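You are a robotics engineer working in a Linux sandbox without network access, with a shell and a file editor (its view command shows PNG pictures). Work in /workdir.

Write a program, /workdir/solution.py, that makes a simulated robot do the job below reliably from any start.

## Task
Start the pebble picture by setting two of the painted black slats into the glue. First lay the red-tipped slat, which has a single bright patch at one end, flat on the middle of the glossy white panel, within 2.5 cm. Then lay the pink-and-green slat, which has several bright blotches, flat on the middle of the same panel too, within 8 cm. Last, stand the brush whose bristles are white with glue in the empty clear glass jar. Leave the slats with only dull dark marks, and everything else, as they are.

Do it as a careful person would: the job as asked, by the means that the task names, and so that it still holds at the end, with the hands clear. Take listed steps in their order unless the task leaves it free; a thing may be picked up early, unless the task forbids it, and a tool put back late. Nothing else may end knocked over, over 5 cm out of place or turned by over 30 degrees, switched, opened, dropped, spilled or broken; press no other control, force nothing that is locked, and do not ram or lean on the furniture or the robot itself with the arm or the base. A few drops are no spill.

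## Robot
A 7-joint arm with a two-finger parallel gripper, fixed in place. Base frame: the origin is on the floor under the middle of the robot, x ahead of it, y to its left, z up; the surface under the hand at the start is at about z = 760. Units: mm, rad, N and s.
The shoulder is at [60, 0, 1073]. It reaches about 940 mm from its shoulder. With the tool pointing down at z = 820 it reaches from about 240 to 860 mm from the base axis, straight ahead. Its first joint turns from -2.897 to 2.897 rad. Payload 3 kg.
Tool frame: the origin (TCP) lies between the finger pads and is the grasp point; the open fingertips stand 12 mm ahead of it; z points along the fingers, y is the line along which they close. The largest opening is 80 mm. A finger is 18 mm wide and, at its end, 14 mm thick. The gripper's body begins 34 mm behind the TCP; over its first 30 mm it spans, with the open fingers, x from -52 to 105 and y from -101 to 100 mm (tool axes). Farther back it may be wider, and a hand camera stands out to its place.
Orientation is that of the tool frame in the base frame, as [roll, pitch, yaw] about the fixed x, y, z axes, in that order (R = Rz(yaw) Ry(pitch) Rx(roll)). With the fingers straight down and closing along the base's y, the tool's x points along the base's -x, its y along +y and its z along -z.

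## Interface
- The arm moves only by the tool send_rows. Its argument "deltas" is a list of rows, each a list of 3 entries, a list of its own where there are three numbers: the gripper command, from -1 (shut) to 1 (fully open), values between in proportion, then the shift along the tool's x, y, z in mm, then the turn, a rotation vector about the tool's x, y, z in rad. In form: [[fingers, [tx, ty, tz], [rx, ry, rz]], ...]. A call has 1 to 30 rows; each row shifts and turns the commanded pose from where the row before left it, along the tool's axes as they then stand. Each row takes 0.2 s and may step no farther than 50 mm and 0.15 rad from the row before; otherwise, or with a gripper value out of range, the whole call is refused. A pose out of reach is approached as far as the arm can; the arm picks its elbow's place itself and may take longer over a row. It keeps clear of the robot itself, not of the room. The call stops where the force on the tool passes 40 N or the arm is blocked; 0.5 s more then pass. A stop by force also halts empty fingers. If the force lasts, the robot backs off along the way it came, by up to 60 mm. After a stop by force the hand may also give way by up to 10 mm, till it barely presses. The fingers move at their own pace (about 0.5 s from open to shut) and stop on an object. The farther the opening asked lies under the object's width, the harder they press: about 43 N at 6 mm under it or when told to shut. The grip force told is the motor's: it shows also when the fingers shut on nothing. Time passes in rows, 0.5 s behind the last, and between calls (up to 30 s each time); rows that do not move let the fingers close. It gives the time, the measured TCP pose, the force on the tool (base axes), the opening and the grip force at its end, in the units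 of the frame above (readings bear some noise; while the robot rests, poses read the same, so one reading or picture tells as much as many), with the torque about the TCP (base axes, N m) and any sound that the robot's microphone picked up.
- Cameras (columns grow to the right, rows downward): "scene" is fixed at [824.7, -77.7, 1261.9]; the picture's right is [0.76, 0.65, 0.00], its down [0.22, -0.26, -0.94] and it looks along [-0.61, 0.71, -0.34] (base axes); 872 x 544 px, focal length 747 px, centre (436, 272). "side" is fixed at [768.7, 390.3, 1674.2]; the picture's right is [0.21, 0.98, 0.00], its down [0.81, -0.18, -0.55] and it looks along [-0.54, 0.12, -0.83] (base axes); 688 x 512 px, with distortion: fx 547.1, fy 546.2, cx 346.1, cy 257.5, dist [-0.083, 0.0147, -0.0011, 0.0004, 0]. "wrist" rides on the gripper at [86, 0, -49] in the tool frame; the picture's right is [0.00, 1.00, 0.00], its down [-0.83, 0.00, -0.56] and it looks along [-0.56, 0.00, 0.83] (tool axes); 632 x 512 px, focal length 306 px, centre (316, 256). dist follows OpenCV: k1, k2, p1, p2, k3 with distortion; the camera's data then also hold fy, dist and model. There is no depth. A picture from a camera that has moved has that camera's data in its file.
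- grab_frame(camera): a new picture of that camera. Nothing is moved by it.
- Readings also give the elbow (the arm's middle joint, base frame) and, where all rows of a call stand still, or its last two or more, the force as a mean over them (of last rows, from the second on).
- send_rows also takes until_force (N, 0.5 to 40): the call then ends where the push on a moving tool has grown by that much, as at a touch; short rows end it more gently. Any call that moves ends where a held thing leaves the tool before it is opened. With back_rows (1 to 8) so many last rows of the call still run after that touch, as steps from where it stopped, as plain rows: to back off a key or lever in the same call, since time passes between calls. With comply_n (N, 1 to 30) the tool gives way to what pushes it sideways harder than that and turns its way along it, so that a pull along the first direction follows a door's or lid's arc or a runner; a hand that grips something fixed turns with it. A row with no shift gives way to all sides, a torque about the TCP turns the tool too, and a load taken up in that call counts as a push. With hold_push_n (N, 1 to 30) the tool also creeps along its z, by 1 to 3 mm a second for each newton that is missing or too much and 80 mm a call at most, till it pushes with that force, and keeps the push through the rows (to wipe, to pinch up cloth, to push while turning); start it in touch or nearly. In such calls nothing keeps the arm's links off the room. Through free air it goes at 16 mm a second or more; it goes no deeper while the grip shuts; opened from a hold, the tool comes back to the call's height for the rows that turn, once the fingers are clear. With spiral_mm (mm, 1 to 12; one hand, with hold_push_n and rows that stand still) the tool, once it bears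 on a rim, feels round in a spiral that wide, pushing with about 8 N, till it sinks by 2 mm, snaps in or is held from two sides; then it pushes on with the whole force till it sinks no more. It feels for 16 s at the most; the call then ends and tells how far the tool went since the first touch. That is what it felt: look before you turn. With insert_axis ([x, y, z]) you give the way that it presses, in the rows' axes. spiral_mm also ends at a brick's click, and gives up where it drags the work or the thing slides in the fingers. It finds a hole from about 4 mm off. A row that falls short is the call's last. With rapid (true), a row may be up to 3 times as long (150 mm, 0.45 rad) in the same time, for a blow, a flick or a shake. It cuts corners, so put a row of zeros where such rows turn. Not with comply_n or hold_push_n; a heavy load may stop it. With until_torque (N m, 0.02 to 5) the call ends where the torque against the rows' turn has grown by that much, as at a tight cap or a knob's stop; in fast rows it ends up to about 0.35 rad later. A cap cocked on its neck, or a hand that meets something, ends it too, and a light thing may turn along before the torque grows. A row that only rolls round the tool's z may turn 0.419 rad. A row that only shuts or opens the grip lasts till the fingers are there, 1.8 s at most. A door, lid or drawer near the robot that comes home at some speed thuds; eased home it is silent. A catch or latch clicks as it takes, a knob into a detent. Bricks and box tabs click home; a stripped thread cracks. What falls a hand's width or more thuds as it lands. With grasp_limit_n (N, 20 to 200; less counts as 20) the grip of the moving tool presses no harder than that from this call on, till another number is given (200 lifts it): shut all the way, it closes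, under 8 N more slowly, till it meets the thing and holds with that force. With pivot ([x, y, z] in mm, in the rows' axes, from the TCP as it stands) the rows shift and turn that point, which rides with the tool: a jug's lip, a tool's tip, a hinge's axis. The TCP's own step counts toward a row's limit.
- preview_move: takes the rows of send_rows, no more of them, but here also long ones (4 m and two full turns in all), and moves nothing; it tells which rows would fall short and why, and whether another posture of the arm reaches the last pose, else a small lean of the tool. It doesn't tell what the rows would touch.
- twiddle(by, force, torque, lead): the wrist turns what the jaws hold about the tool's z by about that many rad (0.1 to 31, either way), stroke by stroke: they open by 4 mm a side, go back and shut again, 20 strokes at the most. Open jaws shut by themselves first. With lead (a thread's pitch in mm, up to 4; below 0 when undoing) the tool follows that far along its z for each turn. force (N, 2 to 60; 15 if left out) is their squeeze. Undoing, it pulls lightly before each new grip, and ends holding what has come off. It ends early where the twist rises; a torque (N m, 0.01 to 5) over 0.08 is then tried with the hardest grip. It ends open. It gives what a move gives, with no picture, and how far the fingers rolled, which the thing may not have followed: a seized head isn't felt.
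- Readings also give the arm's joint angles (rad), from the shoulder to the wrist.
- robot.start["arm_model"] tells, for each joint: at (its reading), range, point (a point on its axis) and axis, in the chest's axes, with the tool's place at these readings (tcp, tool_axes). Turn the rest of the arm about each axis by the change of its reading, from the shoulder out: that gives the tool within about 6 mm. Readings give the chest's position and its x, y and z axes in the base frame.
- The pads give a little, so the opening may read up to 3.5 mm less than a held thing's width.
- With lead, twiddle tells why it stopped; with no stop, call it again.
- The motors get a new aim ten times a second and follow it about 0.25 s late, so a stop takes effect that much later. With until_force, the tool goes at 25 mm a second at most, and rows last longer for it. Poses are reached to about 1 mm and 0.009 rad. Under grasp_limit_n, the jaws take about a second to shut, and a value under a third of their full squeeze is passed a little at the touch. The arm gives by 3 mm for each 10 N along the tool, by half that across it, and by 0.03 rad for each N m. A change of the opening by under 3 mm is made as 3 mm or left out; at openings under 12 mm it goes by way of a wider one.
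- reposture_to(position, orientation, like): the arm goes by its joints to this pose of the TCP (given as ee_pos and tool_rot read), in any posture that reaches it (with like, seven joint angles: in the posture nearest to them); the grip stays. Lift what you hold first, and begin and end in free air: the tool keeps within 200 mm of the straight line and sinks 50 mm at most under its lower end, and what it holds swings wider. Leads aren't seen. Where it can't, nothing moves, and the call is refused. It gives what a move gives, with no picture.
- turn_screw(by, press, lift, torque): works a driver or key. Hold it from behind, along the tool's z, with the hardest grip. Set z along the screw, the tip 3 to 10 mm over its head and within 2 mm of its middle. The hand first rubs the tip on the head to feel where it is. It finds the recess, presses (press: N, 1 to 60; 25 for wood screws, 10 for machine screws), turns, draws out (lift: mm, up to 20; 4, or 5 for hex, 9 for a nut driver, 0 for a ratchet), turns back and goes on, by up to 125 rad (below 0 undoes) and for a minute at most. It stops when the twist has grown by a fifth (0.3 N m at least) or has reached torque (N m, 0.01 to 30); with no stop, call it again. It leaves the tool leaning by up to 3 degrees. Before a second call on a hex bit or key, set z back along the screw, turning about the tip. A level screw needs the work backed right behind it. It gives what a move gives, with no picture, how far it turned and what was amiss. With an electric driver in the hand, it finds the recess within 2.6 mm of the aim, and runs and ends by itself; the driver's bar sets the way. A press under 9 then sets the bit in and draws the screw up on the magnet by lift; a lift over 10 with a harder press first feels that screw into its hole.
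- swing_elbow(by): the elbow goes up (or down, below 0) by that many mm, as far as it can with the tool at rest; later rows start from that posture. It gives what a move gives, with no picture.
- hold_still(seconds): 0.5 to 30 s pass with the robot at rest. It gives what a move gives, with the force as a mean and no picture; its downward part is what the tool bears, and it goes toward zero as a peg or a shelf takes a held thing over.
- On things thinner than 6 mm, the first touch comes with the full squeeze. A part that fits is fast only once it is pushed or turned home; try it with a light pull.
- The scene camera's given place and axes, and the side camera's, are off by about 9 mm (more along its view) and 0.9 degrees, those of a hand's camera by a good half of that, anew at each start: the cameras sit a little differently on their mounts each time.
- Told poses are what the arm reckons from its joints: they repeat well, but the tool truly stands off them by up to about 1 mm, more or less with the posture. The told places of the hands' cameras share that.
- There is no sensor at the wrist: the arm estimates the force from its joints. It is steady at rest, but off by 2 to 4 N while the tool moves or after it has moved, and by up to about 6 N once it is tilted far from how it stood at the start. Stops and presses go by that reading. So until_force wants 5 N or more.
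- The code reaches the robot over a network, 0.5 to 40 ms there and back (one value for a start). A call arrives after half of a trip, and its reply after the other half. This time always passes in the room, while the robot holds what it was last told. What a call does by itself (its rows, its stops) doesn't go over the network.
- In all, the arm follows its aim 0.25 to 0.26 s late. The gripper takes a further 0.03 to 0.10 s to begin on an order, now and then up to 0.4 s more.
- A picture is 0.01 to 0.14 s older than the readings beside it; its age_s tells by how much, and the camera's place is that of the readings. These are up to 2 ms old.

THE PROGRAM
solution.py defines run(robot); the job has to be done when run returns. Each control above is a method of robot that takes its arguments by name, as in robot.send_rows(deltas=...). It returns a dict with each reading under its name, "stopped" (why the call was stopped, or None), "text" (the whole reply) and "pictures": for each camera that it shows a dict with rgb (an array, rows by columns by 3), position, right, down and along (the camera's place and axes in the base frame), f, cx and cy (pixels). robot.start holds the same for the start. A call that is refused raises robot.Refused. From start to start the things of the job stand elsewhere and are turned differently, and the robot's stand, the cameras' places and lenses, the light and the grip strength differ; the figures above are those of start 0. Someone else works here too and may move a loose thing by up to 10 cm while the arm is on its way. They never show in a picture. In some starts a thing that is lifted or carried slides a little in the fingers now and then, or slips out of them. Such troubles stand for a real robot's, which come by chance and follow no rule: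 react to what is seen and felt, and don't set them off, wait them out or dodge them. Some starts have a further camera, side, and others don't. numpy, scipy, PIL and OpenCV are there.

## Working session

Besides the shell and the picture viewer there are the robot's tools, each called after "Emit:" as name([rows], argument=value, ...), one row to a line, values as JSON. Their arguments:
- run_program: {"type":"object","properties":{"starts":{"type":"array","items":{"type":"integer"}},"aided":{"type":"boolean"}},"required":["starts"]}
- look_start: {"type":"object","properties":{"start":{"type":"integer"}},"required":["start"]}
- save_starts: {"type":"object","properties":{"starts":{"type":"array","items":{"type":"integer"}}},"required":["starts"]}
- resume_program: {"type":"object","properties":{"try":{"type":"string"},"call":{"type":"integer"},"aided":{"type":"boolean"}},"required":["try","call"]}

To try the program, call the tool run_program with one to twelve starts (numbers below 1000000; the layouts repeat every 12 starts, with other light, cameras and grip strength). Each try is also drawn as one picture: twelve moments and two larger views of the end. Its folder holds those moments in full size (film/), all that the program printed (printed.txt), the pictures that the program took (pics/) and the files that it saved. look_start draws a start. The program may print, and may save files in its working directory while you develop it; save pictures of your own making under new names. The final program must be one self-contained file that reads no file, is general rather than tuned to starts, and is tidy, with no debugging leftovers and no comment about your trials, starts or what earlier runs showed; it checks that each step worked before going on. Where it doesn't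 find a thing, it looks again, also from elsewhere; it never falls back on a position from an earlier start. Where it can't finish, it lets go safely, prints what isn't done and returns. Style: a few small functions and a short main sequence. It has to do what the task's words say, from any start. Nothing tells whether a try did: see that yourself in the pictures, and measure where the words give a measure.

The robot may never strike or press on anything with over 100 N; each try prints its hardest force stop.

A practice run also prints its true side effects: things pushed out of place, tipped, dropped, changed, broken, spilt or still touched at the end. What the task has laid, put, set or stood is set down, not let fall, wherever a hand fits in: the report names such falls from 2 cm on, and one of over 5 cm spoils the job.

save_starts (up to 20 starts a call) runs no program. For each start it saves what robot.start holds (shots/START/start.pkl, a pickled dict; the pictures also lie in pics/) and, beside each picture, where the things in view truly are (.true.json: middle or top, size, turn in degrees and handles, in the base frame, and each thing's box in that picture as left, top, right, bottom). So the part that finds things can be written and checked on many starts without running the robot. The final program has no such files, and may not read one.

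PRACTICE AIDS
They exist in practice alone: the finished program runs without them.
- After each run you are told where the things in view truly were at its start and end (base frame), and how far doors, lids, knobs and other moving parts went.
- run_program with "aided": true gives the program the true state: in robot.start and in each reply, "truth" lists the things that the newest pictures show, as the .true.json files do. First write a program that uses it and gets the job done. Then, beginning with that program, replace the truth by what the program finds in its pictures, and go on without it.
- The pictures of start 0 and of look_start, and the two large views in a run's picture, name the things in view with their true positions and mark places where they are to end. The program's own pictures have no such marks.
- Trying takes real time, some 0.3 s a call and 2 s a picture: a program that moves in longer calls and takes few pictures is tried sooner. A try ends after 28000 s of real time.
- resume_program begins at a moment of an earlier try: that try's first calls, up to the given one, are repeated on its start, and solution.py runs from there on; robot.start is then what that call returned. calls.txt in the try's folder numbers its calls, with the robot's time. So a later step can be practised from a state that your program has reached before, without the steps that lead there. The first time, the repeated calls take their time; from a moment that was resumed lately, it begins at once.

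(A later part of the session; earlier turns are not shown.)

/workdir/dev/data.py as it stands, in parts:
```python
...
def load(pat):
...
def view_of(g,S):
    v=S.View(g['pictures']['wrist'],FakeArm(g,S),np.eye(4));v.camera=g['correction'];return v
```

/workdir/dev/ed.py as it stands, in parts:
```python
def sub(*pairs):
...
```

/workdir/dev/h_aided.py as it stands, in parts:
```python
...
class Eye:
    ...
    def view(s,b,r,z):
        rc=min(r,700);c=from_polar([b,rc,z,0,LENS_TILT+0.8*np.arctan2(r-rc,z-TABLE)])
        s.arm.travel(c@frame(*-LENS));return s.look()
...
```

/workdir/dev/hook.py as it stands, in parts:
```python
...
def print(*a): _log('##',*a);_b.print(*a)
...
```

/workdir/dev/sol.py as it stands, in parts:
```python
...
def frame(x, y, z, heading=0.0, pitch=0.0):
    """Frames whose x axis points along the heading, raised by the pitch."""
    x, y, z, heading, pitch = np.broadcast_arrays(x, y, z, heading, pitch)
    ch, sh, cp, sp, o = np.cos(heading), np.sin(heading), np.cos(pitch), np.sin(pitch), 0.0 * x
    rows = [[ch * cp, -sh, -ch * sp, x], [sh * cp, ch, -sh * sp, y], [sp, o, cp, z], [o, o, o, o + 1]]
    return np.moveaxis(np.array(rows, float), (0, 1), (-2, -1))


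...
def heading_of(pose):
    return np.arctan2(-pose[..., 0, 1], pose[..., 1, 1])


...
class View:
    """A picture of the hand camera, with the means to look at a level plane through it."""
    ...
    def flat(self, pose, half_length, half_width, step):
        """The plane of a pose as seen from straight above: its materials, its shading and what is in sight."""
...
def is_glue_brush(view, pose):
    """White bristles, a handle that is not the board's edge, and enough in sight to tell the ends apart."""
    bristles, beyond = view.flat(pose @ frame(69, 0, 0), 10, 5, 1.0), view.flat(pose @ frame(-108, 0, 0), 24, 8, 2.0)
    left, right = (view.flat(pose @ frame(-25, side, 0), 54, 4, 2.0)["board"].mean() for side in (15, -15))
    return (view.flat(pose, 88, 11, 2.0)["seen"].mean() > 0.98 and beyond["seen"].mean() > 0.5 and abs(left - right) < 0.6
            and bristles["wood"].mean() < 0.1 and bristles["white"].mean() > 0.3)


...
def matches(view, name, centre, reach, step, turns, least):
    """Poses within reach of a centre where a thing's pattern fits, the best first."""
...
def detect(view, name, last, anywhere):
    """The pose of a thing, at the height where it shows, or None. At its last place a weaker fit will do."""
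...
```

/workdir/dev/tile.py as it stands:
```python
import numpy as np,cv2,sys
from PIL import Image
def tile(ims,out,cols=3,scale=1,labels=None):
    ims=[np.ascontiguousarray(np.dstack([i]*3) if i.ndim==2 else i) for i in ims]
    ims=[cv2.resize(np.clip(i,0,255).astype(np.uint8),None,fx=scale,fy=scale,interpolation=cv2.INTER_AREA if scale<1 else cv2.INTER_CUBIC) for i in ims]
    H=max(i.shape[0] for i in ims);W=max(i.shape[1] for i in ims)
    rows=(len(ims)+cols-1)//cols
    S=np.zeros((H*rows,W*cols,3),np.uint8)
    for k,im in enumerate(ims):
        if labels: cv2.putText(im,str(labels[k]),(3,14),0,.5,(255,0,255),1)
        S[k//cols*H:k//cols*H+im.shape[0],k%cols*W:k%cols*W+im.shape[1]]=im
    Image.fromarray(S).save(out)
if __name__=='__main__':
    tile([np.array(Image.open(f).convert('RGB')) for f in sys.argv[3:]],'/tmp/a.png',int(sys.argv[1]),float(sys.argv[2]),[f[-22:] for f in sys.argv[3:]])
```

```bash
cd /workdir/dev; sed -n 330,900p sol.py
```

```text
# ---------------------------------------------------------------- finding things

def zone(distance, low, high):
    """Weights that sum to one where a distance lies between two bounds."""
    weights = ramp(distance, low - 1, low + 1) * ramp(distance, high + 1, high - 1)
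    return weights / weights.sum()


def box(x, y, left, right, half_width):
    return np.maximum(np.maximum(left - x, x - right), np.abs(y) - half_width)


def slat_pattern(x, y):
    edge = box(x, y, -55, 55, 11)
    ends = np.where((np.abs(y) < 10) & (np.abs(x) > 45), edge, 99)
    return {"paint": 0.75 * (zone(edge, -99, -1) - zone(edge, 1, 6)) + 0.25 * (zone(ends, -9, -1) - zone(ends, 1, 7))}


def brush_pattern(x, y):
    handle, head = box(x, y, -82, 33, 7.5 + 2.5 * ramp(x, 0, 15)), box(x, y, 34, 81, 11)
    on_edge = box(x, y, -82, 33, 4.2)
    return {"wood": (0.3 * zone(handle, -99, -1) + 0.5 * zone(on_edge, -99, -1)
                     - 0.8 * zone(handle, 1.5, 9) - 0.5 * zone(head, -99, 0)),
            "white": 0.1 * zone(head, -99, -2),
            "relief": 0.1 * (zone(head, -4, -1) - zone(np.where(x > 38, head, 99), 1.5, 4))}


def panel_pattern(x, y):
    edge = box(x, y, -94, 94, 73.5)
    return {"glue": zone(edge, -15, 0) - zone(edge, 0, 15)}


def board_pattern(x, y):
    edge = box(x, y, -100, 100, 85)
    return {"board": zone(edge, -15, 0) - zone(edge, 0, 15)}


def jar_pattern(x, y):
    radius = np.hypot(x, y)
    return {"line": zone(radius, 34.5, 37.5) - 0.5 * zone(radius, 40, 45) - 0.3 * zone(radius, -9, 31)}


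def is_slat(view, pose, one_patch):
    """Bright paint, either gathered at one end or spread along the slat."""
    face = view.flat(pose, 52, 8, 1.0)
    at_one_end = abs(np.sum(face["bright"] * face["x"])) > 22 * face["bright"].sum()
    return view.flat(pose, 61, 14, 2.0)["seen"].mean() > 0.98 and face["bright"].mean() > 0.05 and at_one_end == one_patch


def is_glue_brush(view, pose):
    """White bristles, a handle that is not the board's edge, and enough in sight to tell the ends apart."""
    bristles, beyond = view.flat(pose @ frame(69, 0, 0), 10, 5, 1.0), view.flat(pose @ frame(-108, 0, 0), 24, 8, 2.0)
    left, right = (view.flat(pose @ frame(-25, side, 0), 54, 4, 2.0)["board"].mean() for side in (15, -15))
    return (view.flat(pose, 88, 11, 2.0)["seen"].mean() > 0.98 and beyond["seen"].mean() > 0.5 and abs(left - right) < 0.6
            and bristles["wood"].mean() < 0.1 and bristles["white"].mean() > 0.3)


def is_glued_panel(view, pose):
    """Streaky, and lighter than the table round it."""
    face, around = view.flat(pose, 84, 64, 2.0), view.flat(pose, 170, 150, 4.0)
    if view.flat(pose, 101, 77, 4.0)["seen"].mean() < 0.9 or not (around["table"] > 0.8).any():
        return False
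    light, table = np.percentile(face["grey"], 75), np.percentile(around["grey"][around["table"] > 0.8], 75)
    return light > 185 and light / table + 0.3 * np.abs(face["relief"]).mean() > 1.07


def is_board(view, pose):
    return view.flat(pose, 106, 91, 4.0)["seen"].mean() > 0.85


def is_glass_jar(view, pose):
    """A thin dark rim wherever no brush or finger hides it, with the table showing through the middle."""
    top = view.flat(pose, 46, 46, 1.0)
    radius, sector = np.hypot(top["x"], top["y"]), np.int32(np.arctan2(top["y"], top["x"]) * 18 / np.pi + 18)
    rim, hidden = (ndimage.maximum(layer * (np.abs(radius - 36) < 3), sector, range(36)) > 0.35
                   for layer in (top["line"], top["wood"] + ~top["seen"]))
    through = (top["table"] + top["white"] + top["wood"] + top["board"])[radius < 30].mean()
    steep = apart(pose, view.camera) < 0.8 * (view.camera[2, 3] - JAR_RIM)
    return steep and rim.mean() > 0.6 and (rim | hidden).mean() > 0.85 and through > 0.4


# Each thing's pattern, its test, the height where it shows, the search's step and turns, and the least score.
LOOKS = {RED: (slat_pattern, lambda view, pose: is_slat(view, pose, True), PANEL_TOP + 4, 3.0, range(0, 180, 9), 0.76),
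         PINK: (slat_pattern, lambda view, pose: is_slat(view, pose, False), PANEL_TOP + 4, 3.0, range(0, 180, 9), 0.76),
         BRUSH: (brush_pattern, is_glue_brush, TABLE + 6, 3.0, range(0, 360, 8), 0.6),
         PANEL: (panel_pattern, is_glued_panel, PANEL_TOP, 5.0, range(0, 180, 8), 0.55),
         BOARD: (board_pattern, is_board, PANEL_TOP - 2, 5.0, range(0, 180, 8), 0.65),
         JAR: (jar_pattern, is_glass_jar, JAR_RIM - 1, 2.0, [0], 0.28)}


def matches(view, name, centre, reach, step, turns, least):
    """Poses within reach of a centre where a thing's pattern fits, the best first."""
    pattern, _, height = LOOKS[name][:3]
    half, reach = step * np.ceil((np.hypot(*SIZE[name]) / 2 + 16) / step), step * np.ceil(reach / step)
    layers = view.flat(frame(*centre, height), reach + half, reach + half, step)
    x, y = np.meshgrid(*[np.arange(-half, half + 0.01, step, dtype=np.float32)] * 2)
    scores = []
    for turn in turns:
        weights = pattern(x * np.cos(turn) + y * np.sin(turn), y * np.cos(turn) - x * np.sin(turn))
        scores.append(sum(cv2.matchTemplate(layers[key], weights[key], cv2.TM_CCORR) for key in weights))
    score, best = np.max(scores, 0), np.argmax(scores, 0)
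    peaks = np.argwhere((score > least) & (score == ndimage.maximum_filter(score, int(30 / step) | 1)))
    return [frame(*(centre + (i * step - reach, j * step - reach)), height, turns[best[j, i]])
            for j, i in sorted(peaks, key=lambda peak: -score[tuple(peak)])]


def detect(view, name, last, anywhere):
    """The pose of a thing, at the height where it shows, or None. At its last place a weaker fit will do."""
    _, test, _, step, turns, least = LOOKS[name]
    centre, reach = (view.camera, 440) if anywhere else (last, 140)
    for rough in matches(view, name, centre[:2, 3], reach, step, np.radians(turns), 0.7 * least)[:8]:
        near = heading_of(rough) + np.radians(range(-6, 7) if len(turns) > 1 else turns)
        enough = least if anywhere or name in BASES or apart(rough, last) > 8 else 0.8 * least
        for pose in matches(view, name, rough[:2, 3], 2 * step, step / 3, near, enough)[:1]:
            if test(view, pose):
                return pose
    return None


def lookout(bearing, radius, z, turn):
    """The hand's pose that holds the camera over a spot, looking down."""
    camera = from_polar(np.clip(bearing, -MAX_BEARING, MAX_BEARING), np.clip(radius, 430, 720), z, turn, 0.45)
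    return drawn_in(to_polar(camera @ frame(*-LENS)), 680)


class Eye:
    """Keeps where the things were last seen, and learns how the hand camera truly sits."""

    def __init__(self, arm):
        self.arm, self.correction = arm, np.eye(4)
        self.things, self.stays, self.sightings, self.failed_grasps = {}, {}, [], []
        self.views = [View(arm.reading["pictures"]["wrist"], arm, self.correction)]
        self.first_bearing = to_polar(arm.pose)[0]
        self.pads = []

    def look(self, names=LOOSE | BASES, anywhere=()):
        """Take a picture and tell which things it shows; they are sought near their last places, or anywhere."""
        view = View(self.arm.robot.grab_frame(camera="wrist")["pictures"]["wrist"], self.arm, self.correction)
        self.views.append(view)
        if len(self.pads) != 2 and self.arm.opening == 80:
            self.pads = find_pads(self.views[:4])
            self.correction = calibrate(self.pads, self.sightings)
            view.camera = view.told @ self.correction
        seen = set()
        for name in sorted(names & {BOARD, *anywhere, *self.things} - {self.arm.load}):
            pose = detect(view, name, self.things.get(name), name in anywhere or name not in self.things)
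            if pose is not None:
                self.note(name, pose, view)
                seen.add(name)
        self.correction = calibrate(self.pads, self.sightings)
        return seen

    def note(self, name, pose, view):
        if name not in self.stays or name not in self.things or apart(pose, self.things[name]) > 15:
            self.stays[name] = len(self.sightings)
        self.sightings.append((self.stays[name], view.told, view.ray(view.pixels(pose[:3, 3])), pose[2, 3]))
        self.things[name] = at_height(pose, TABLE if name in (BRUSH, JAR) else PANEL_TOP)

    def survey(self, names):
        """Look along the table, outward from what is known, until the named things have shown."""
        missing = set(names)
        for radius, z, turn in ((620, 1200, 1.5 * np.pi), (700, 1150, 0.5 * np.pi), (480, 1170, 0.5 * np.pi)):
            bearings = [b for b in np.linspace(-MAX_BEARING, MAX_BEARING, 15) if abs(b - self.first_bearing) < 1.4]
            while bearings:
                known = [to_polar(pose)[0] for pose in self.things.values()] or [self.first_bearing]
                bearing = min(bearings, key=lambda b: abs(b - np.mean(known)))
                bearings.remove(bearing)
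                self.arm.swing(lookout(bearing, radius, z, turn))
                missing -= self.look(anywhere=missing)
                if not missing:
                    return
        raise Failure("cannot find the " + " and the ".join(sorted(missing)))

    def look_at(self, name):
        """Look down on a thing's last place, each time from another side, and yield what shows."""
        bearing, radius = to_polar(self.things[name])[:2]
        side = np.sign(to_polar(self.arm.pose)[3] - np.pi) or 1
        for back, z, sign in ((0, 1130, side), (110, 1170, side), (-70, 1100, -side)):
            self.arm.swing(lookout(bearing, radius - back, z, np.pi + sign * np.pi / 2))
            yield self.look()

    def find(self, *names):
        """Get a fresh sight of each of the named things."""
        missing = set(names)
        for name in names:
            for seen in self.look_at(name) if name in missing & set(self.things) else ():
                missing -= seen
                if name in seen:
                    break
        if missing:
            self.survey(missing)

    def is_bare_table(self, poses):
        """For poses of the brush, whether one of the pictures shows only table on and round the place."""
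        centre, bare = poses[:, :2, 3].mean(0), False
        ground = carried(poses, combinations(range(-100, 101, 10), range(-30, 31, 10), [0]).T)
        columns, rows = np.moveaxis((ground[..., :2] - centre + 600) / 5, -1, 0)
        for view in self.views[-12:]:
            table = view.flat(frame(*centre, TABLE), 600, 600, 5.0)["table"]
            bare = bare | (ndimage.map_coordinates(table, [rows, columns], order=1) > 0.5)
        return bare.all(-1)


# ---------------------------------------------------------------- planning

def jar_gap(hands, jar):
    """Least distance of the hand and the forearm from the jar."""
    wrist = wrist_of(hands)[..., None, :]
    forearm = wrist + (SHOULDER + [0, 0, 150] - wrist) * [[0], [0.1], [0.2], [0.3]]
    balls = np.concatenate([carried(hands, HAND_BALLS[:, :3]), forearm], -2)
    beside = np.linalg.norm(balls[..., :2] - jar[:2, 3], axis=-1) - SIZE[JAR][0] / 2
    gap = np.hypot(np.maximum(beside, 0), np.maximum(balls[..., 2] - JAR_RIM, 0))
    return (gap - np.r_[HAND_BALLS[:, 3], [65] * 4]).min(-1)


def pose_cost(hands, eye):
    """How awkward poses of the hand are; infinite when out of reach or against the jar."""
    reach = np.maximum(stretch(hands), stretch(at_height(hands, np.maximum(hands[..., 2, 3], HOVER))))
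    twist = np.abs(np.degrees(to_polar(hands)[..., 3]) - 225)
    gap = jar_gap(hands, eye.things[JAR])
    cost = (np.maximum(reach - 680, 0) ** 2 / 250 + np.maximum(420 - reach, 0) / 30
            + np.maximum(twist - 135, 0) / 8 + np.maximum(35 - gap, 0) / 4)
    return np.where((reach < MAX_STRETCH) & (reach > 330) & (twist < 158) & (gap > 10), cost, np.inf)


def clearance(points, eye, names):
    """Least distance, over the last but one axis, of points from those named things that are known."""
    return np.min([outside(points, pose, SIZE[name]).min(-1) for name, pose in eye.things.items() if name in names], 0)


def edges_of(eye, name):
    return carried(eye.things[name], outline(name))


def lies_high(eye, name):
    """Whether a thing lies on the panel or on the board, or bridges the gap between them."""
    bridges = all(base in eye.things and clearance(edges_of(eye, name), eye, {base}) < -2 for base in BASES)
    return bridges or clearance(eye.things[name][None, :3, 3], eye, BASES) < 0


def grasps(eye, name, offsets, pitches, skews):
    """Ways to take a flat thing: the hand's pose in the thing's frame and in the base frame, the opening,
    whether the fingers may feel down to what lies under them, and a cost. A skew grasp turns the thing into line."""
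    thing, (length, width) = eye.things[name], SIZE[name]
    offset, side, pitch, skew = combinations(offsets, (0, np.pi), np.radians(pitches), np.radians(skews))
    height = 12 * np.cos(pitch) + 9 * np.abs(np.sin(pitch)) + TIP_GAP
    holds, hands = frame(offset, 0, height, side, pitch), thing @ frame(offset, 0, height, side + skew, pitch)
    snug = width / np.cos(skew) + 18 * np.abs(np.tan(skew))
    tips = carried(hands, [combinations((-10, 0, 10), np.linspace(-1, 1, 7) * (w / 2 + 14), [-8]).T for w in snug])
    room, ledge, glue = (clearance(tips, eye, names) for names in (LOOSE - {name}, BASES, {PANEL}))
    if lies_high(eye, name):
        feel, unsure, in_the_way = (ledge < -4) & (glue > 4), False, LOOSE - {name}
    else:
        feel, unsure, in_the_way = ledge > 4, ledge <= 4, LOOSE - {name} | BASES
        room = np.where(feel, np.minimum(room, ledge), room)
    knocks = (skew != 0) & (clearance(carried(hands @ np.linalg.inv(holds), outline(name)), eye, in_the_way) < 4)
    hidden = length / 2 - offset * np.cos(side) + 12 > 102 + 135 * pitch
    cost = (pose_cost(hands, eye) + np.maximum(14 - room, 0) ** 2 / 12 + 25 * unsure + 30 * knocks + 6 * hidden
            + 12 * np.abs(skew) + 4 * np.maximum(-pitch, 0) + 9 * np.maximum(pitch - 0.53, 0))
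    for failed in eye.failed_grasps:
        cost += 10 * (apart(hands, failed) < 12)
    return dict(hold=holds, hand=hands, opening=np.minimum(snug + np.clip(room, 3, 16), 80), feel=feel, cost=cost)


def best_transfer(eye, options, goals, goal_costs):
    """The cheapest pair of a grasp and a goal, or None."""
    best = dict(cost=np.inf)
    for i in np.argsort(options["cost"]):
        grasp = {key: values[i] for key, values in options.items()}
        if grasp["cost"] + goal_costs.min() >= best["cost"]:
            break
        ends = goals @ grasp["hold"]
        turning = np.abs(to_polar(ends)[:, 3] - to_polar(grasp["hand"])[3])
        totals = grasp["cost"] + goal_costs + pose_cost(ends, eye) + 0.4 * turning
        if totals.min() < best["cost"]:
            best = dict(grasp, cost=totals.min(), goal=goals[np.argmin(totals)])
    return best if "goal" in best else None


def flat_transfer(eye, name, goals, goal_costs):
    """The best way to take a thing near its middle and lay it flat at one of the goals."""
    options = grasps(eye, name, range(-40, 41 if name != BRUSH else 21, 10),
                     (-15, 0, 10, 20, 30, 36), (0, -20, 20, -40, 40, -55, 55))
    options["cost"] += (options["hold"][:, 0, 3] / 30) ** 2 + 3 * np.abs(options["hold"][:, 2, 0])
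    return best_transfer(eye, options, goals, goal_costs)


def slat_plan(eye, name):
    """The first slat goes to the panel's middle, the second beside it with room for a finger.
    They cross the panel's edge end first, since a slat that falls along an edge rolls over."""
    panel = eye.things[PANEL]
    if name == RED:
        back, turn = combinations((0, 6, 12), np.radians(range(0, 360, 10)))
        bearing, radius = to_polar(panel)[:2]
        goals = from_polar(bearing, radius - back, PANEL_TOP, heading_of(panel) + turn - bearing, 0)
        crossed = np.argmax(np.abs(np.linalg.inv(panel) @ eye.things[RED])[:2, 3] / SIZE[PANEL])
        costs = back / 2 + 4 * np.abs(np.sin(turn - crossed * np.pi / 2))
    else:
        along, across, turn = combinations(range(-30, 31, 10), (-46, 46), (0, np.pi))
        goals = eye.things[RED] @ frame(along, across, 0, turn)
        costs = np.where(apart(goals, panel) < TOLERANCE[PINK] - 5, apart(goals, panel) / 10, np.inf)
    edges = carried(goals, outline(name))
    overhang = np.maximum(outside(edges, panel, SIZE[PANEL]).max(-1) + 5, 0)
    crowding = np.maximum(22 - clearance(edges, eye, LOOSE - {name}), 0)
    return flat_transfer(eye, name, goals, costs + overhang / 2 + crowding + apart(goals, eye.things[name]) / 30)


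def push_plan(eye, name):
    """Where shut, leaning fingertips begin and end a lengthwise push that brings a slat's end into the open."""
    way, side, length = combinations((-1, 1), (-np.pi / 2, np.pi / 2), range(30, 151, 10))
    slat, tips = at_height(eye.things[name], TABLE), frame(0, 0, 0, side, 0.45) @ frame(9, 0, 12)
    starts, ends = slat @ frame(-80 * way, 0, 0) @ tips, slat @ frame((length - 69) * way, 0, 0) @ tips
    grip = carried(slat @ frame((length + 40) * way, 0, 0), combinations((-12, 12), (-28, 0, 28), [0]).T)
    costs = (pose_cost(starts, eye) + pose_cost(ends, eye) + length / 30
             + np.maximum(10 - clearance(grip, eye, LOOSE - {name} | BASES), 0) + np.maximum(to_polar(ends)[:, 1] - 760, 0) / 10)
    if np.isinf(costs.min()):
        raise Setback("it cannot be reached")
    return starts[np.argmin(costs)], ends[np.argmin(costs)]


def jar_plan(eye):
    """Take the brush by the end of its handle and lean it in the jar, its bristles on the floor."""
    options = grasps(eye, BRUSH, (-62, -54, -46), (15, 22, 30), (0,))
    holds = options["hold"]
    options["cost"] += np.where(holds[:, 0, 0] > 0, np.abs(holds[:, 0, 3] + 58) / 8 + 3 - 6 * holds[:, 2, 0], np.inf)
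    tips = frame(*eye.things[JAR][:2, 3], JAR_FLOOR, np.radians(range(0, 360, 10))) @ frame(16, 0, 0)
    goals = tips @ frame(0, 0, 0, 0, BRUSH_LEAN - np.pi / 2) @ frame(-SIZE[BRUSH][0] / 2, 0, -4.5)
    return best_transfer(eye, options, goals, np.zeros(len(goals)))


def parking_plan(eye):
    """Lay the brush on bare table, where its handle is easy to take."""
    brush = eye.things[BRUSH]
    goals = from_polar(*combinations(to_polar(brush)[0] + np.arange(-0.6, 0.61, 0.06), range(520, 761, 30),
                                     [TABLE], (-0.9, -0.6, -0.3, 0), [0]))
    costs = apart(goals, brush) / 60 + pose_cost(goals @ frame(-54, 0, 16, 0, 0.5), eye)
    free = eye.is_bare_table(goals) & (clearance(carried(goals, outline(BRUSH)), eye, LOOSE - {BRUSH} | BASES) > 30)
    return flat_transfer(eye, BRUSH, goals[free], costs[free]) if free.any() else None


# ---------------------------------------------------------------- the job

def hover_over(arm, eye, name, make_plan):
    """Bring the hand over a thing and look again; return the plan, fitted to where it is now."""
    for _ in range(3):
        plan, before = make_plan(), eye.things[name]
        if plan is None:
            raise Setback("it cannot be reached")
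        arm.swing(drawn_in(to_polar(at_height(plan["hand"], HIGH))))
        seen = eye.look(LOOSE)
        arm.move(at_height(plan["hand"], HOVER))
        if name not in seen | eye.look(LOOSE):
            eye.failed_grasps.append(plan["hand"])
            raise Setback("it is no longer where it was")
        now = eye.things[name]
        if name != BRUSH and now[:2, 0] @ before[:2, 0] < 0:
            now = now @ frame(0, 0, 0, np.pi)
        if apart(before, now) < 8 and now[:2, 0] @ before[:2, 0] > 0.995:
            return dict(plan, hand=now @ np.linalg.inv(before) @ plan["hand"])
    raise Setback("it does not lie still")


def pick(arm, eye, name, make_plan):
    """Feel down to the thing's support, keeping out of the glue, and grip it. Returns the plan."""
    plan = hover_over(arm, eye, name, make_plan)
    hand = plan["hand"] if plan["feel"] else at_height(plan["hand"], PANEL_TOP + plan["hold"][2, 3])
    eye.failed_grasps.append(hand)
    eye.stays.pop(name, None)
    arm.opening = plan["opening"]
    arm.move(raised(hand, 20), within=1.5, gently=True)
    if arm.touch(hand, 14 if plan["feel"] else 0):
        arm.follow([raised(arm.pose, 1.0 if name == BRUSH else 2.2)])
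    if not 5 < arm.fingers(0) < SIZE[name][1] + 6:
        raise Setback("the fingers missed it")
    eye.failed_grasps.pop()
    arm.load, arm.taken_at = name, arm.pose
    return plan


def set_down(arm, end):
    """Lower the held thing until it bears on its support, let go and lift the hand off."""
    arm.move(raised(end, 14), within=2.5)
    if not arm.touch(end, 14):
        raise Setback("nothing was felt under it")
    arm.fingers(arm.reading["gripper_width"] + 10)
    arm.rise(HOVER)


def transfer(arm, eye, name, make_plan):
    """Pick a thing up, carry it as low as the jar allows and lay it flat at the plan's goal."""
    plan = pick(arm, eye, name, make_plan)
    end, jar = plan["goal"] @ plan["hold"], eye.things[JAR]
    for z in np.linspace(PANEL_TOP + 30 + plan["hold"][2, 3], HOVER + 10, 4):
        way = route(at_height(arm.pose, z), at_height(end, z), lag=2)
        if jar_gap(way, jar).min() > 25 and apart(way, jar).min() > 150:
            break
    arm.rise(z)
    arm.move(at_height(end, z), lag=2)
    set_down(arm, end)
    eye.things[name] = plan["goal"]


def push_clear(arm, eye, name):
    """Slide a slat out of a gap in which the fingers cannot get beside it."""
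    start, end = push_plan(eye, name)
    eye.failed_grasps.clear()
    eye.stays.pop(name, None)
    arm.swing(drawn_in(to_polar(at_height(start, HIGH))))
    arm.fingers(0)
    arm.move(at_height(start, HOVER))
    arm.move(raised(start, 20), within=1.5, gently=True)
    arm.touch(start, 5)
    arm.follow([raised(arm.pose, 2.2)])
    arm.follow(np.linspace(0, 1, 13)[1:, None, None] * (end - start) * [[1], [1], [0], [0]] + arm.pose, until_force=12)
    arm.rise(HOVER)
    eye.find(name)


def lay_slat(arm, eye, name):
    misses = [outside(hand[:3, 3], eye.things[name], SIZE[name]) < 5 for hand in eye.failed_grasps]
    if sum(misses) >= 2 and not lies_high(eye, name):
        push_clear(arm, eye, name)
    transfer(arm, eye, name, lambda: slat_plan(eye, name))


def lower_into_jar(arm, eye, plan):
    """Look at the jar once more, tip the held brush into it and let go when the bristles bear."""
    planned, heading = eye.things[JAR], heading_of(plan["goal"])
    arm.rise(HOVER + 30)
    sides = frame(*planned[:2, 3], HIGH + 10, heading) @ frame(-22, np.array([-70, 70]), 0, 0, np.radians(15))
    for side in sorted(sides, key=lambda side: apart(side, arm.pose)):
        arm.move(drawn_in(to_polar(side)), within=15)
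        if JAR in eye.look({JAR}):
            break
    else:
        raise Setback("the jar is no longer where it was")
    end = frame(*(eye.things[JAR] - planned)[:3, 3]) @ plan["goal"] @ plan["hold"]
    arm.move(raised(frame(-12 * np.cos(heading), -12 * np.sin(heading), 0) @ end, JAR_RIM + 22 - JAR_FLOOR), within=3)
    arm.move(raised(end, 15), gently=True)
    if not arm.touch(end, 14):
        raise Setback("nothing was felt under it")
    arm.fingers(45)
    del eye.things[BRUSH]
    arm.move(arm.pose @ frame(0, 0, 60))


def stand_brush(arm, eye):
    eye.find(JAR, BRUSH)
    direct = jar_plan(eye)
    if (direct is None or direct["cost"] > 12) and parking_plan(eye):
        transfer(arm, eye, BRUSH, lambda: parking_plan(eye))
        eye.find(BRUSH)
    lower_into_jar(arm, eye, pick(arm, eye, BRUSH, lambda: jar_plan(eye)))


def brush_stands(eye):
    """Whether the handle shows inside the jar's rim."""
    eye.find(JAR)
    top = eye.views[-1].flat(at_height(eye.things[JAR], JAR_RIM), 30, 30, 1.0)
    return top["wood"][np.hypot(top["x"], top["y"]) < 30].sum() > 100


def slat_lies(eye, name):
    """Whether a slat lies near enough to the panel's middle and wholly on it, the second clear of the first."""
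    eye.find(PANEL, name)
    panel = eye.things[PANEL]
    gap = min(clearance(edges_of(eye, RED), eye, {PINK}), clearance(edges_of(eye, PINK), eye, {RED}))
    return (apart(eye.things[name], panel) < TOLERANCE[name] and (name == RED or gap > -1.5)
            and outside(edges_of(eye, name), panel, SIZE[PANEL]).max() < 8)


def is_done(eye, name):
    return brush_stands(eye) if name == BRUSH else slat_lies(eye, name)


def recover(arm):
    """Put back what is held, or failing that set it down where it is, and take the hand up."""
    for back in (True, False):
        try:
            if arm.load and back:
                arm.rise(arm.pose[2, 3] + 110)
                arm.move(at_height(arm.taken_at, arm.pose[2, 3]), within=40)
                set_down(arm, arm.taken_at)
            elif arm.load:
                arm.touch(at_height(arm.pose, TABLE), 0)
            if arm.opening < 20:
                arm.fingers(arm.reading["gripper_width"] + 12)
            return arm.rise(HIGH)
        except Setback:
            pass


def complete(arm, eye, name):
    """Work at one step until it is seen to be done; tell whether it is."""
    trusted = True
    for _ in range(12):
        try:
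            if is_done(eye, name) and (trusted or name == BRUSH):
                return True
            if name == BRUSH:
                stand_brush(arm, eye)
            else:
                lay_slat(arm, eye, name)
            trusted = True
        except Setback as setback:
            print(f"Setback with the {name}: {setback}.")
            if isinstance(setback, Slip):
                eye.things[name], trusted = frame(*arm.pose[:2, 3], PANEL_TOP), False
            recover(arm)
    return False


def run(robot):
    arm = Arm(robot)
    eye = Eye(arm)
    try:
        arm.leave_mast()
        eye.survey((RED, PINK, BRUSH, PANEL, JAR))
        for name in (RED, PINK, BRUSH) * 2:
            if not complete(arm, eye, name):
                raise Failure(f"the {name} is not in its place")
        print("Both slats lie in the glue and the brush stands in the jar.")
    except (Failure, Setback, robot.Refused) as reason:
        print(f"The job is not done: {reason}.")
        recover(arm)
```

```bash
cd /workdir/dev; cat hook.py; cat data.py; cat vw.py; cat /tmp/b.py; cat ed.py
```

```text
import pickle as _pickle, builtins as _b, time as _time
_NAMES={'red-tipped slat':RED,'pink-and-green slat':PINK,'glued panel':PANEL,'glue brush':BRUSH,'rinsing jar':JAR}
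_run=run;_F=open('trace.txt','w');_T={};_S={}
def _log(*a): _b.print(*a,file=_F,flush=True)
def print(*a): _log('##',*a);_b.print(*a)
def _truth(g,spy):
    for t in g.get('truth',[]):
        n=_NAMES.get(t['name'])
        if n is None or (n==PANEL and 'top' not in t): continue
        c=t.get('centre',t.get('top'))
        if n in _T and np.abs(np.subtract(_T[n].get('centre',_T[n].get('top')),c)).max()>2: _log('   TRUTH',n[:5],c,t['yaw'],t.get('tilt'))
        _T[n]=t
class _Spy:
    def __init__(s,r): s.r=r;s.start=r.start;s.n=0;s.Refused=r.Refused;_truth(r.start,s)
    def __getattr__(s,k):
        def call(**a):
            try: g=getattr(s.r,k)(**a)
            except s.r.Refused as e: _log('REFUSED',k,str(e)[:150]);raise
            s.n+=1;_truth(g,s);_S['g']=g
            if 'ee_pos' in g: _log(s.n,k[:4],len(a.get('deltas',[])),g['clock'],np.round(g['ee_pos'],1).tolist(),'w',g['gripper_width'],'F',np.round(g['force']).astype(int).tolist(),'q',np.round(g['joint angles'],1).tolist(),(g['stopped'] or '')[:60],g.get('sound',''),'SHORT' if 'out of reach' in g['text'] else '')
            return g
        return call
_look=Eye.look
def _look2(s,*a,**k):
    seen=_look(s,*a,**k);g=_S['g'];o=''
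    for n in sorted(seen):
        o+=' '+n[:7].replace(' ','')
        if n in _T:
            t=_T[n];c=t.get('centre',t.get('top'));y=np.radians(t['yaw'])+(0 if n==BRUSH else np.pi/2);d=(s.things[n][:2,3]-c[:2])@frame(0,0,0,y)[:2,:2]
            o+='(%.0f,%.0f)'%tuple(d)
        else: o+='[%.0f,%.0f]'%tuple(s.things[n][:2,3])
    _log(s.arm.robot.n,'look',len(s.views)-2,o,'pads',len(s.pads),np.round(s.correction[:3,3],1).tolist())
    _pickle.dump(dict(pictures=g['pictures'],reading={k:v for k,v in s.arm.reading.items() if k in('ee_pos','tool_rot','gripper_width')},known=dict(_T),things=dict(s.things),seen=seen,load=s.arm.load,correction=s.views[-1].camera,),open('views.pkl','ab'))
    return seen
Eye.look=_look2
_pick=pick
def pick(arm,eye,name,make_plan):
    def mp():
        p=make_plan()
        if p: _log('PLAN',name[:7],'cost %.1f'%p['cost'],'hand',(to_polar(p['hand'])*[57.3,1,1,57.3,57.3]).round().tolist(),'off',p['hold'][0,3],'skew %.0f'%np.degrees(np.arcsin(np.sin(heading_of(p['hand'])-heading_of(eye.things[name])))),'open %.0f'%p['opening'],'feel',p['feel'],'end',(to_polar(p['goal']@p['hold'])*[57.3,1,1,57.3,57.3]).round().tolist())
        return p
    return _pick(arm,eye,name,mp)
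def run(robot):
    t=_time.process_time()
    try: _run(_Spy(robot))
    except Exception:
        import traceback;print(traceback.format_exc()[-700:])
    _log('cpu',round(_time.process_time()-t,1))
import pickle,glob,json,numpy as np
def load(pat):
    for f in sorted(glob.glob(pat+'/views.pkl')):
        L=[]
        with open(f,'rb') as h:
            while True:
                try: g=pickle.load(h)
                except EOFError: break
                L+=g if isinstance(g,list) else [g]
        yield f.split('/')[1],L
class FakeArm:
    def __init__(s,g,S): s.reading=g['reading'];s.S=S
    @property
    def pose(s): return s.S.Arm.pose.fget(s)
def view_of(g,S):
    v=S.View(g['pictures']['wrist'],FakeArm(g,S),np.eye(4));v.camera=g['correction'];return v
import sys;sys.path[:0]=['.','dev']
from data import *;from tile import tile
ims=[];lab=[]
for a in sys.argv[3:]:
    r,idx=a.split(':');name,L=next(load('runs/'+r))
    for i in eval('np.r_['+idx.replace('-',':')+']'): ims.append(L[i]['pictures']['wrist']['rgb']);lab.append(f'{name[9:]}.{i} '+' '.join(n[:7] for n in L[i].get('seen',[])))
tile(ims,'/tmp/a.png',int(sys.argv[1]),float(sys.argv[2]),lab)
import sys;sys.path[:0]=['dev','/tmp']
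from data import *;import sol as S,old_sol as O
import collections
part=int(sys.argv[1]);cnt=collections.Counter();err={'old':[],'new':[]}
for k,(n,L) in enumerate(x for pat in ('runs/009*','runs/013*') for x in load(pat)):
    if k%2!=part: continue
    for i,g in enumerate(L):
        t=g['known'].get(S.BRUSH)
        if t is None or g['load']==S.BRUSH: continue
        for tag,M in (('old',O),('new',S)):
            v=view_of(g,M);p=M.detect(v,M.BRUSH,None,True)
            if p is None: cnt[tag,'none']+=1;continue
            y=np.radians(t['yaw']);d=(p[:2,3]-t['centre'][:2])@M.frame(0,0,0,y)[:2,:2];a=np.degrees((M.heading_of(p)-y+np.pi)%(2*np.pi)-np.pi)
            if np.hypot(*d)>10 or abs(a)>6: cnt[tag,'false']+=1;print(tag,n,i,p[:2,3].round(),round(a),t['centre'],flush=True)
            else: cnt[tag,'ok']+=1;err[tag].append([*d,a])
print(cnt,{k:np.sqrt(np.mean(np.square(v),0)).round(2) for k,v in err.items()})
def sub(*pairs):
    s=open('/workdir/dev/sol.py').read()
    for a,b in zip(pairs[::2],pairs[1::2]):
        assert s.count(a)==1,(s.count(a),a)
        s=s.replace(a,b)
    open('/workdir/dev/sol.py','w').write(s)
    open('/workdir/solution.py','w').write(s+open('/workdir/dev/hook.py').read())
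    compile(s,'sol','exec')
```

```bash
cd /workdir/dev; python vw.py 3 1 009_start42:1 009_start42:8 009_start42:11 013_start102:4 013_start102:12 009_start45:2 2>&1 | tail -5; ls ../runs | tail -30
```

```text
Traceback (most recent call last):
  File "/workdir/dev/vw.py", line 5, in <module>
    r,idx=a.split(':');name,L=next(load('runs/'+r))
                              ~~~~^^^^^^^^^^^^^^^^^
StopIteration
009_start47
010_start48
010_start50
010_start52
010_start55
010_start56
013_start102
013_start103
013_start104
013_start106
013_start107
013_start108
013_start110
013_start113
013_start117
013_start133
013_start135
013_start52
014_start133
014_start52
015_start133
015_start52
016_start101
016_start111
016_start133
016_start48
016_start50
016_start52
016_start55
016_start56
```

```bash
cd /workdir; python dev/vw.py 3 1 009_start42:1 009_start42:8 009_start42:11 013_start102:4 013_start102:12 009_start45:2 2>&1 | tail -5
```

```text
(no output)
```

View /tmp/a.png

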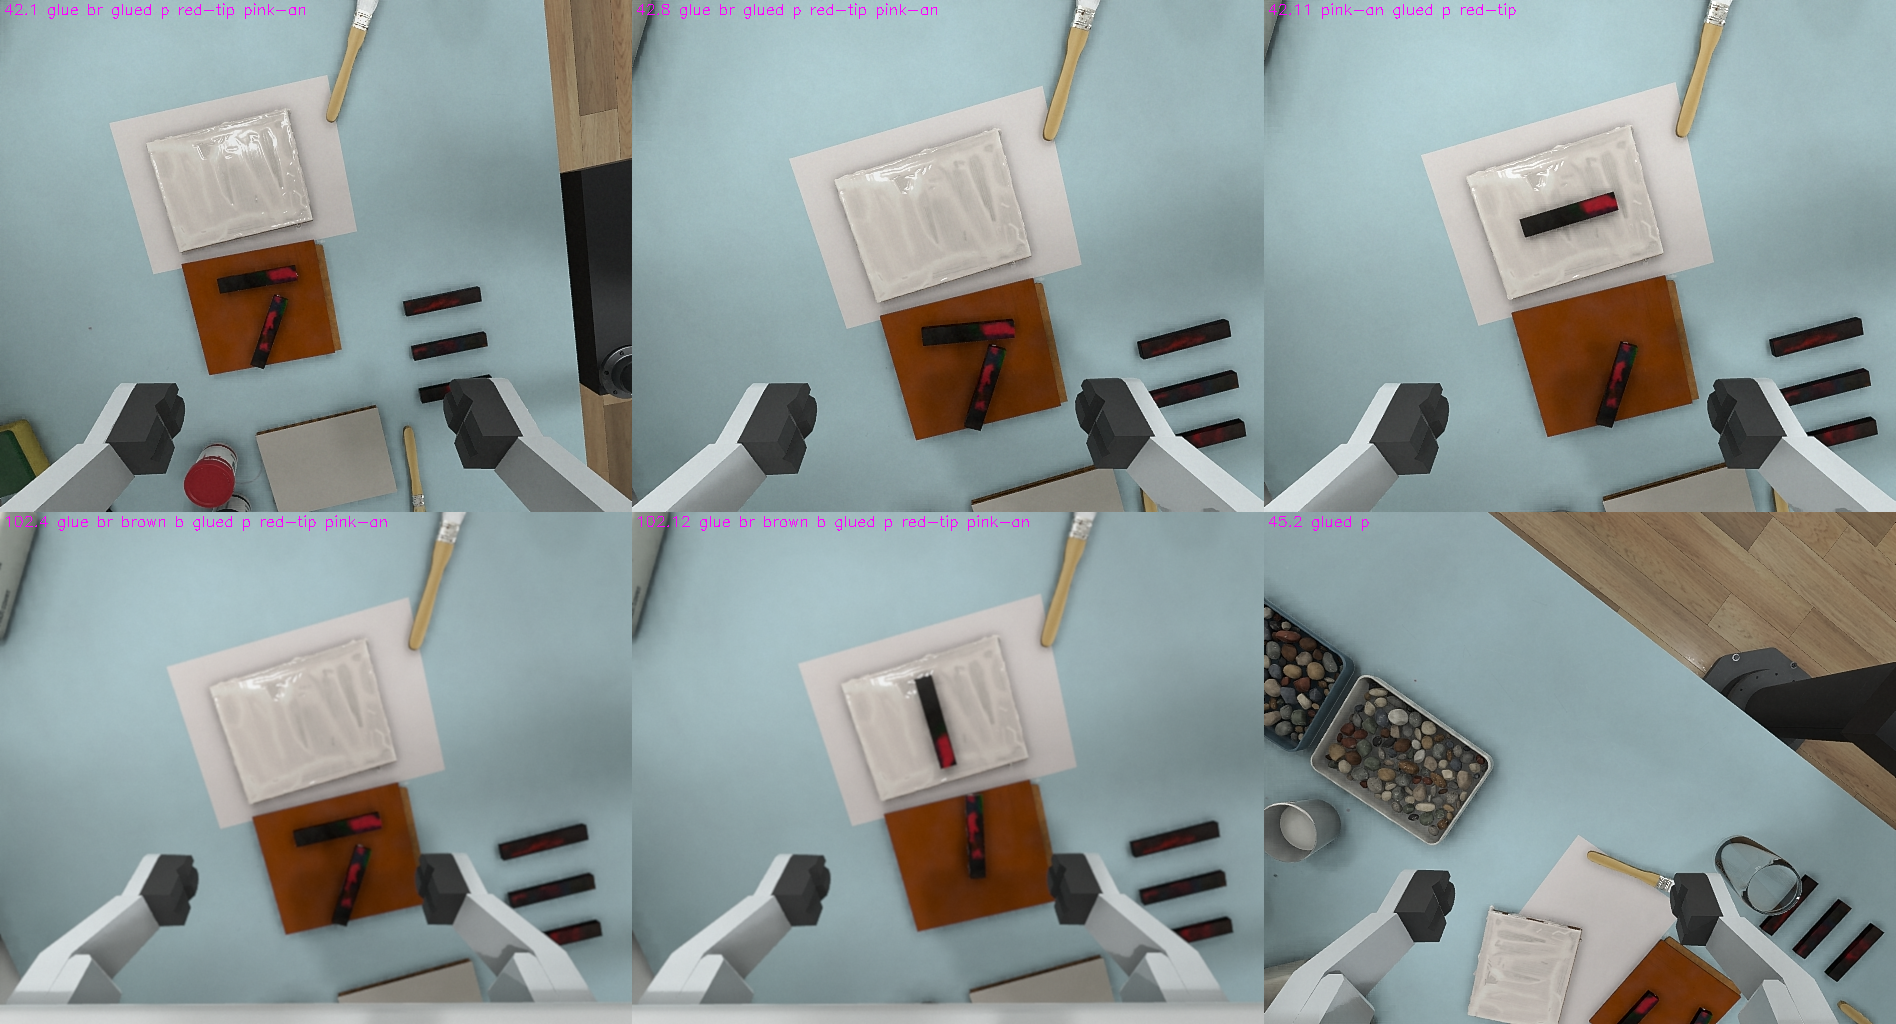

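```bash
cd /workdir; nproc; cat > /tmp/c.py <<'E'
import sys;sys.path[:0]=['dev','/tmp']
from data import *;import sol as S
from multiprocessing import Pool
import cv2;cv2.setNumThreads(1)
def work(pat):
  out=[]
  for n,L in load(pat):
    for i,g in enumerate(L):
        t=g['known'].get(S.BRUSH)
        if t is None or g['load']==S.BRUSH: continue
        v=view_of(g,S);p=S.detect(v,S.BRUSH,None,True)
        if p is None: continue
        y=np.radians(t['yaw']);d=(p[:2,3]-t['centre'][:2])@S.frame(0,0,0,y)[:2,:2];a=np.degrees((S.heading_of(p)-y+np.pi)%(2*np.pi)-np.pi)
        ok=not(np.hypot(*d)>10 or abs(a)>6)
        f=v.flat(p@S.frame(45,0,0),7,7,1.0);b=v.flat(p@S.frame(-97,0,0),8,7,1.0)
        out.append((n,i,ok,np.abs(f['relief']).mean(),f['grey'].std()/f['grey'].mean(),np.abs(b['relief']).mean(),b['grey'].std()/b['grey'].mean(),b['seen'].mean()))
  return out
if __name__=='__main__':
  pats=sorted(glob.glob('runs/009*')+glob.glob('runs/013*'))
  with Pool(4) as P: R=sum(P.map(work,pats),[])
  pickle.dump(R,open('/tmp/c.pkl','wb'))
  A=np.array([r[3:] for r in R if r[2]]);print(len(A),np.percentile(A,[0,1,5,50,95,99,100],axis=0).round(3))
  for r in R:
    if not r[2]: print(r[:2],np.round(r[3:],3))
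E
time python /tmp/c.py
```

```text
2
186 [[0.264 0.021 0.05  0.004 1.   ]
 [0.497 0.034 0.069 0.004 1.   ]
 [0.715 0.067 0.088 0.007 1.   ]
 [0.859 0.113 0.173 0.016 1.   ]
 [0.932 0.159 0.418 0.054 1.   ]
 [0.953 0.179 0.452 0.06  1.   ]
 [0.958 0.201 0.529 0.063 1.   ]]
('009_start42', 1) [0.324 0.031 0.851 0.083 1.   ]
('009_start42', 8) [0.368 0.038 0.87  0.142 1.   ]
('009_start42', 11) [0.362 0.038 0.869 0.136 1.   ]
('009_start42', 15) [0.387 0.041 0.856 0.135 1.   ]
('009_start45', 2) [0.236 0.024 0.892 0.133 1.   ]
('013_start102', 4) [0.331 0.036 0.791 0.107 1.   ]
('013_start102', 12) [0.334 0.035 0.78  0.108 1.   ]
('013_start102', 15) [0.363 0.039 0.806 0.11  1.   ]
('013_start102', 18) [0.347 0.036 0.789 0.11  1.   ]
('013_start102', 21) [0.306 0.031 0.745 0.102 1.   ]
real	3m7.637s
user	5m54.157s
sys	0m7.738s
```

```bash
cd /workdir; cat > /tmp/e.py <<'E'
import sys;sys.path[:0]=['dev']
from ed import sub
s=open('dev/sol.py').read()
a=s.index('def is_glue_brush');b=s.index('def is_glued_panel')
sub(s[a:b],'''def is_glue_brush(view, pose):
    """White bristles behind a glinting ferrule, on a handle that is not the board's edge."""
    def mean(layer, x, y, half_length, half_width):
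        return np.abs(view.flat(pose @ frame(x, y, 0), half_length, half_width, 1.0)[layer]).mean()

    return (mean("seen", 0, 0, 88, 11) > 0.98 and mean("seen", -97, 0, 8, 7) > 0.9
            and mean("relief", 45, 0, 7, 7) > min(mean("relief", -97, 0, 8, 7), 0.6)
            and mean("wood", 69, 0, 10, 3) < 0.1 and mean("white", 69, 0, 10, 3) > 0.3
            and abs(mean("board", -25, 15, 54, 4) - mean("board", -25, -15, 54, 4)) < 0.6)


''')
E
python /tmp/e.py; cat > /tmp/d.py <<'E'
import sys;sys.path[:0]=['dev','/tmp']
from data import *;import sol as S
n,L=next(load('runs/007_start32'))
print(L[33].keys())
class A: pass
for i in range(31,43):
    g=L[i];a=A();a.pose=g['pose'];a.reading=dict(gripper_width=g.get('opening',80))
    v=S.View(g['pictures']['wrist'],a,np.eye(4))
    p=S.detect(v,S.BRUSH,None,True)
    print(i,None if p is None else (p[:2,3].round(),np.degrees(S.heading_of(p)).round()),g['pose'][:3,3].round())
    t=[k for k in g['known'].values()] if isinstance(g['known'],dict) else None
    b=g['known'].get('glue brush');
    if b and p is None:
        q=S.frame(*b['centre'][:2],766,np.radians(b['yaw']))
        for r in S.matches(v,S.BRUSH,q[:2,3],10,1.0,S.heading_of(q)+np.radians(range(-6,7)),0.45)[:1]:
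            m=lambda layer,x,y,l,w: np.abs(v.flat(r@S.frame(x,y,0),l,w,1.0)[layer]).mean().round(2)
            print('   ',m('seen',0,0,88,11),m('seen',-97,0,8,7),m('relief',45,0,7,7),m('wood',69,0,10,3),m('white',69,0,10,3),[len(S.matches(v,S.BRUSH,q[:2,3],10,1.0,S.heading_of(q)+np.radians(range(-6,7)),x)) for x in(.5,.55,.6,.65)])
E
python /tmp/d.py
```

```text
dict_keys(['stopped', 'text', 'taken', 'truth', 'pictures', 'holding', 'known', 'pose', 'opening'])
31 None [607. 114. 890.]
32 None [326. 343. 925.]
33 (array([486., 429.]), np.float64(173.0)) [ 316.  324. 1011.]
34 None [ 453.  395. 1011.]
35 (array([487., 429.]), np.float64(173.0)) [ 316.  324. 1011.]
36 None [ 452.  395. 1011.]
37 (array([485., 430.]), np.float64(173.0)) [ 316.  324. 1010.]
38 None [ 452.  395. 1011.]
39 (array([486., 429.]), np.float64(173.0)) [ 316.  323. 1011.]
40 None [ 454.  395. 1010.]
41 (array([486., 428.]), np.float64(173.0)) [ 317.  324. 1011.]
42 None [ 452.  395. 1010.]
```

```bash
cd /workdir; cat >> /tmp/d.py <<'E'
print(L[34]['known'].keys() if isinstance(L[34]['known'],dict) else type(L[34]['known']))
from tile import tile
tile([L[i]['pictures']['wrist']['rgb'] for i in (33,34)],'/tmp/a.png',2,1.4,['33','34'])
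for i in (34,36,38):
    g=L[i];a=A();a.pose=g['pose'];a.reading=dict(gripper_width=g.get('opening',80))
    v=S.View(g['pictures']['wrist'],a,np.eye(4))
    q=S.frame(486,429,766,np.radians(173))
    for r in S.matches(v,S.BRUSH,q[:2,3],14,1.0,S.heading_of(q)+np.radians(range(-6,7)),0.45)[:1]:
            m=lambda layer,x,y,l,w: np.abs(v.flat(r@S.frame(x,y,0),l,w,1.0)[layer]).mean().round(2)
            print('   ',r[:2,3],m('seen',0,0,88,11),m('seen',-97,0,8,7),m('relief',45,0,7,7),m('wood',69,0,10,3),m('white',69,0,10,3),[len(S.matches(v,S.BRUSH,q[:2,3],14,1.0,S.heading_of(q)+np.radians(range(-6,7)),x)) for x in(.5,.55,.6,.65)])
E
python /tmp/d.py | tail -4
```

```text
dict_keys(['red-tipped slat', 'panel', 'pink-and-green slat', 'brush', 'jar'])
    [482. 427.] 1.0 1.0 0.91 0.0 0.18 [1, 1, 1, 0]
    [481. 427.] 1.0 1.0 0.9 0.0 0.18 [1, 1, 0, 0]
    [481. 427.] 1.0 1.0 0.91 0.0 0.16 [1, 1, 1, 0]
```

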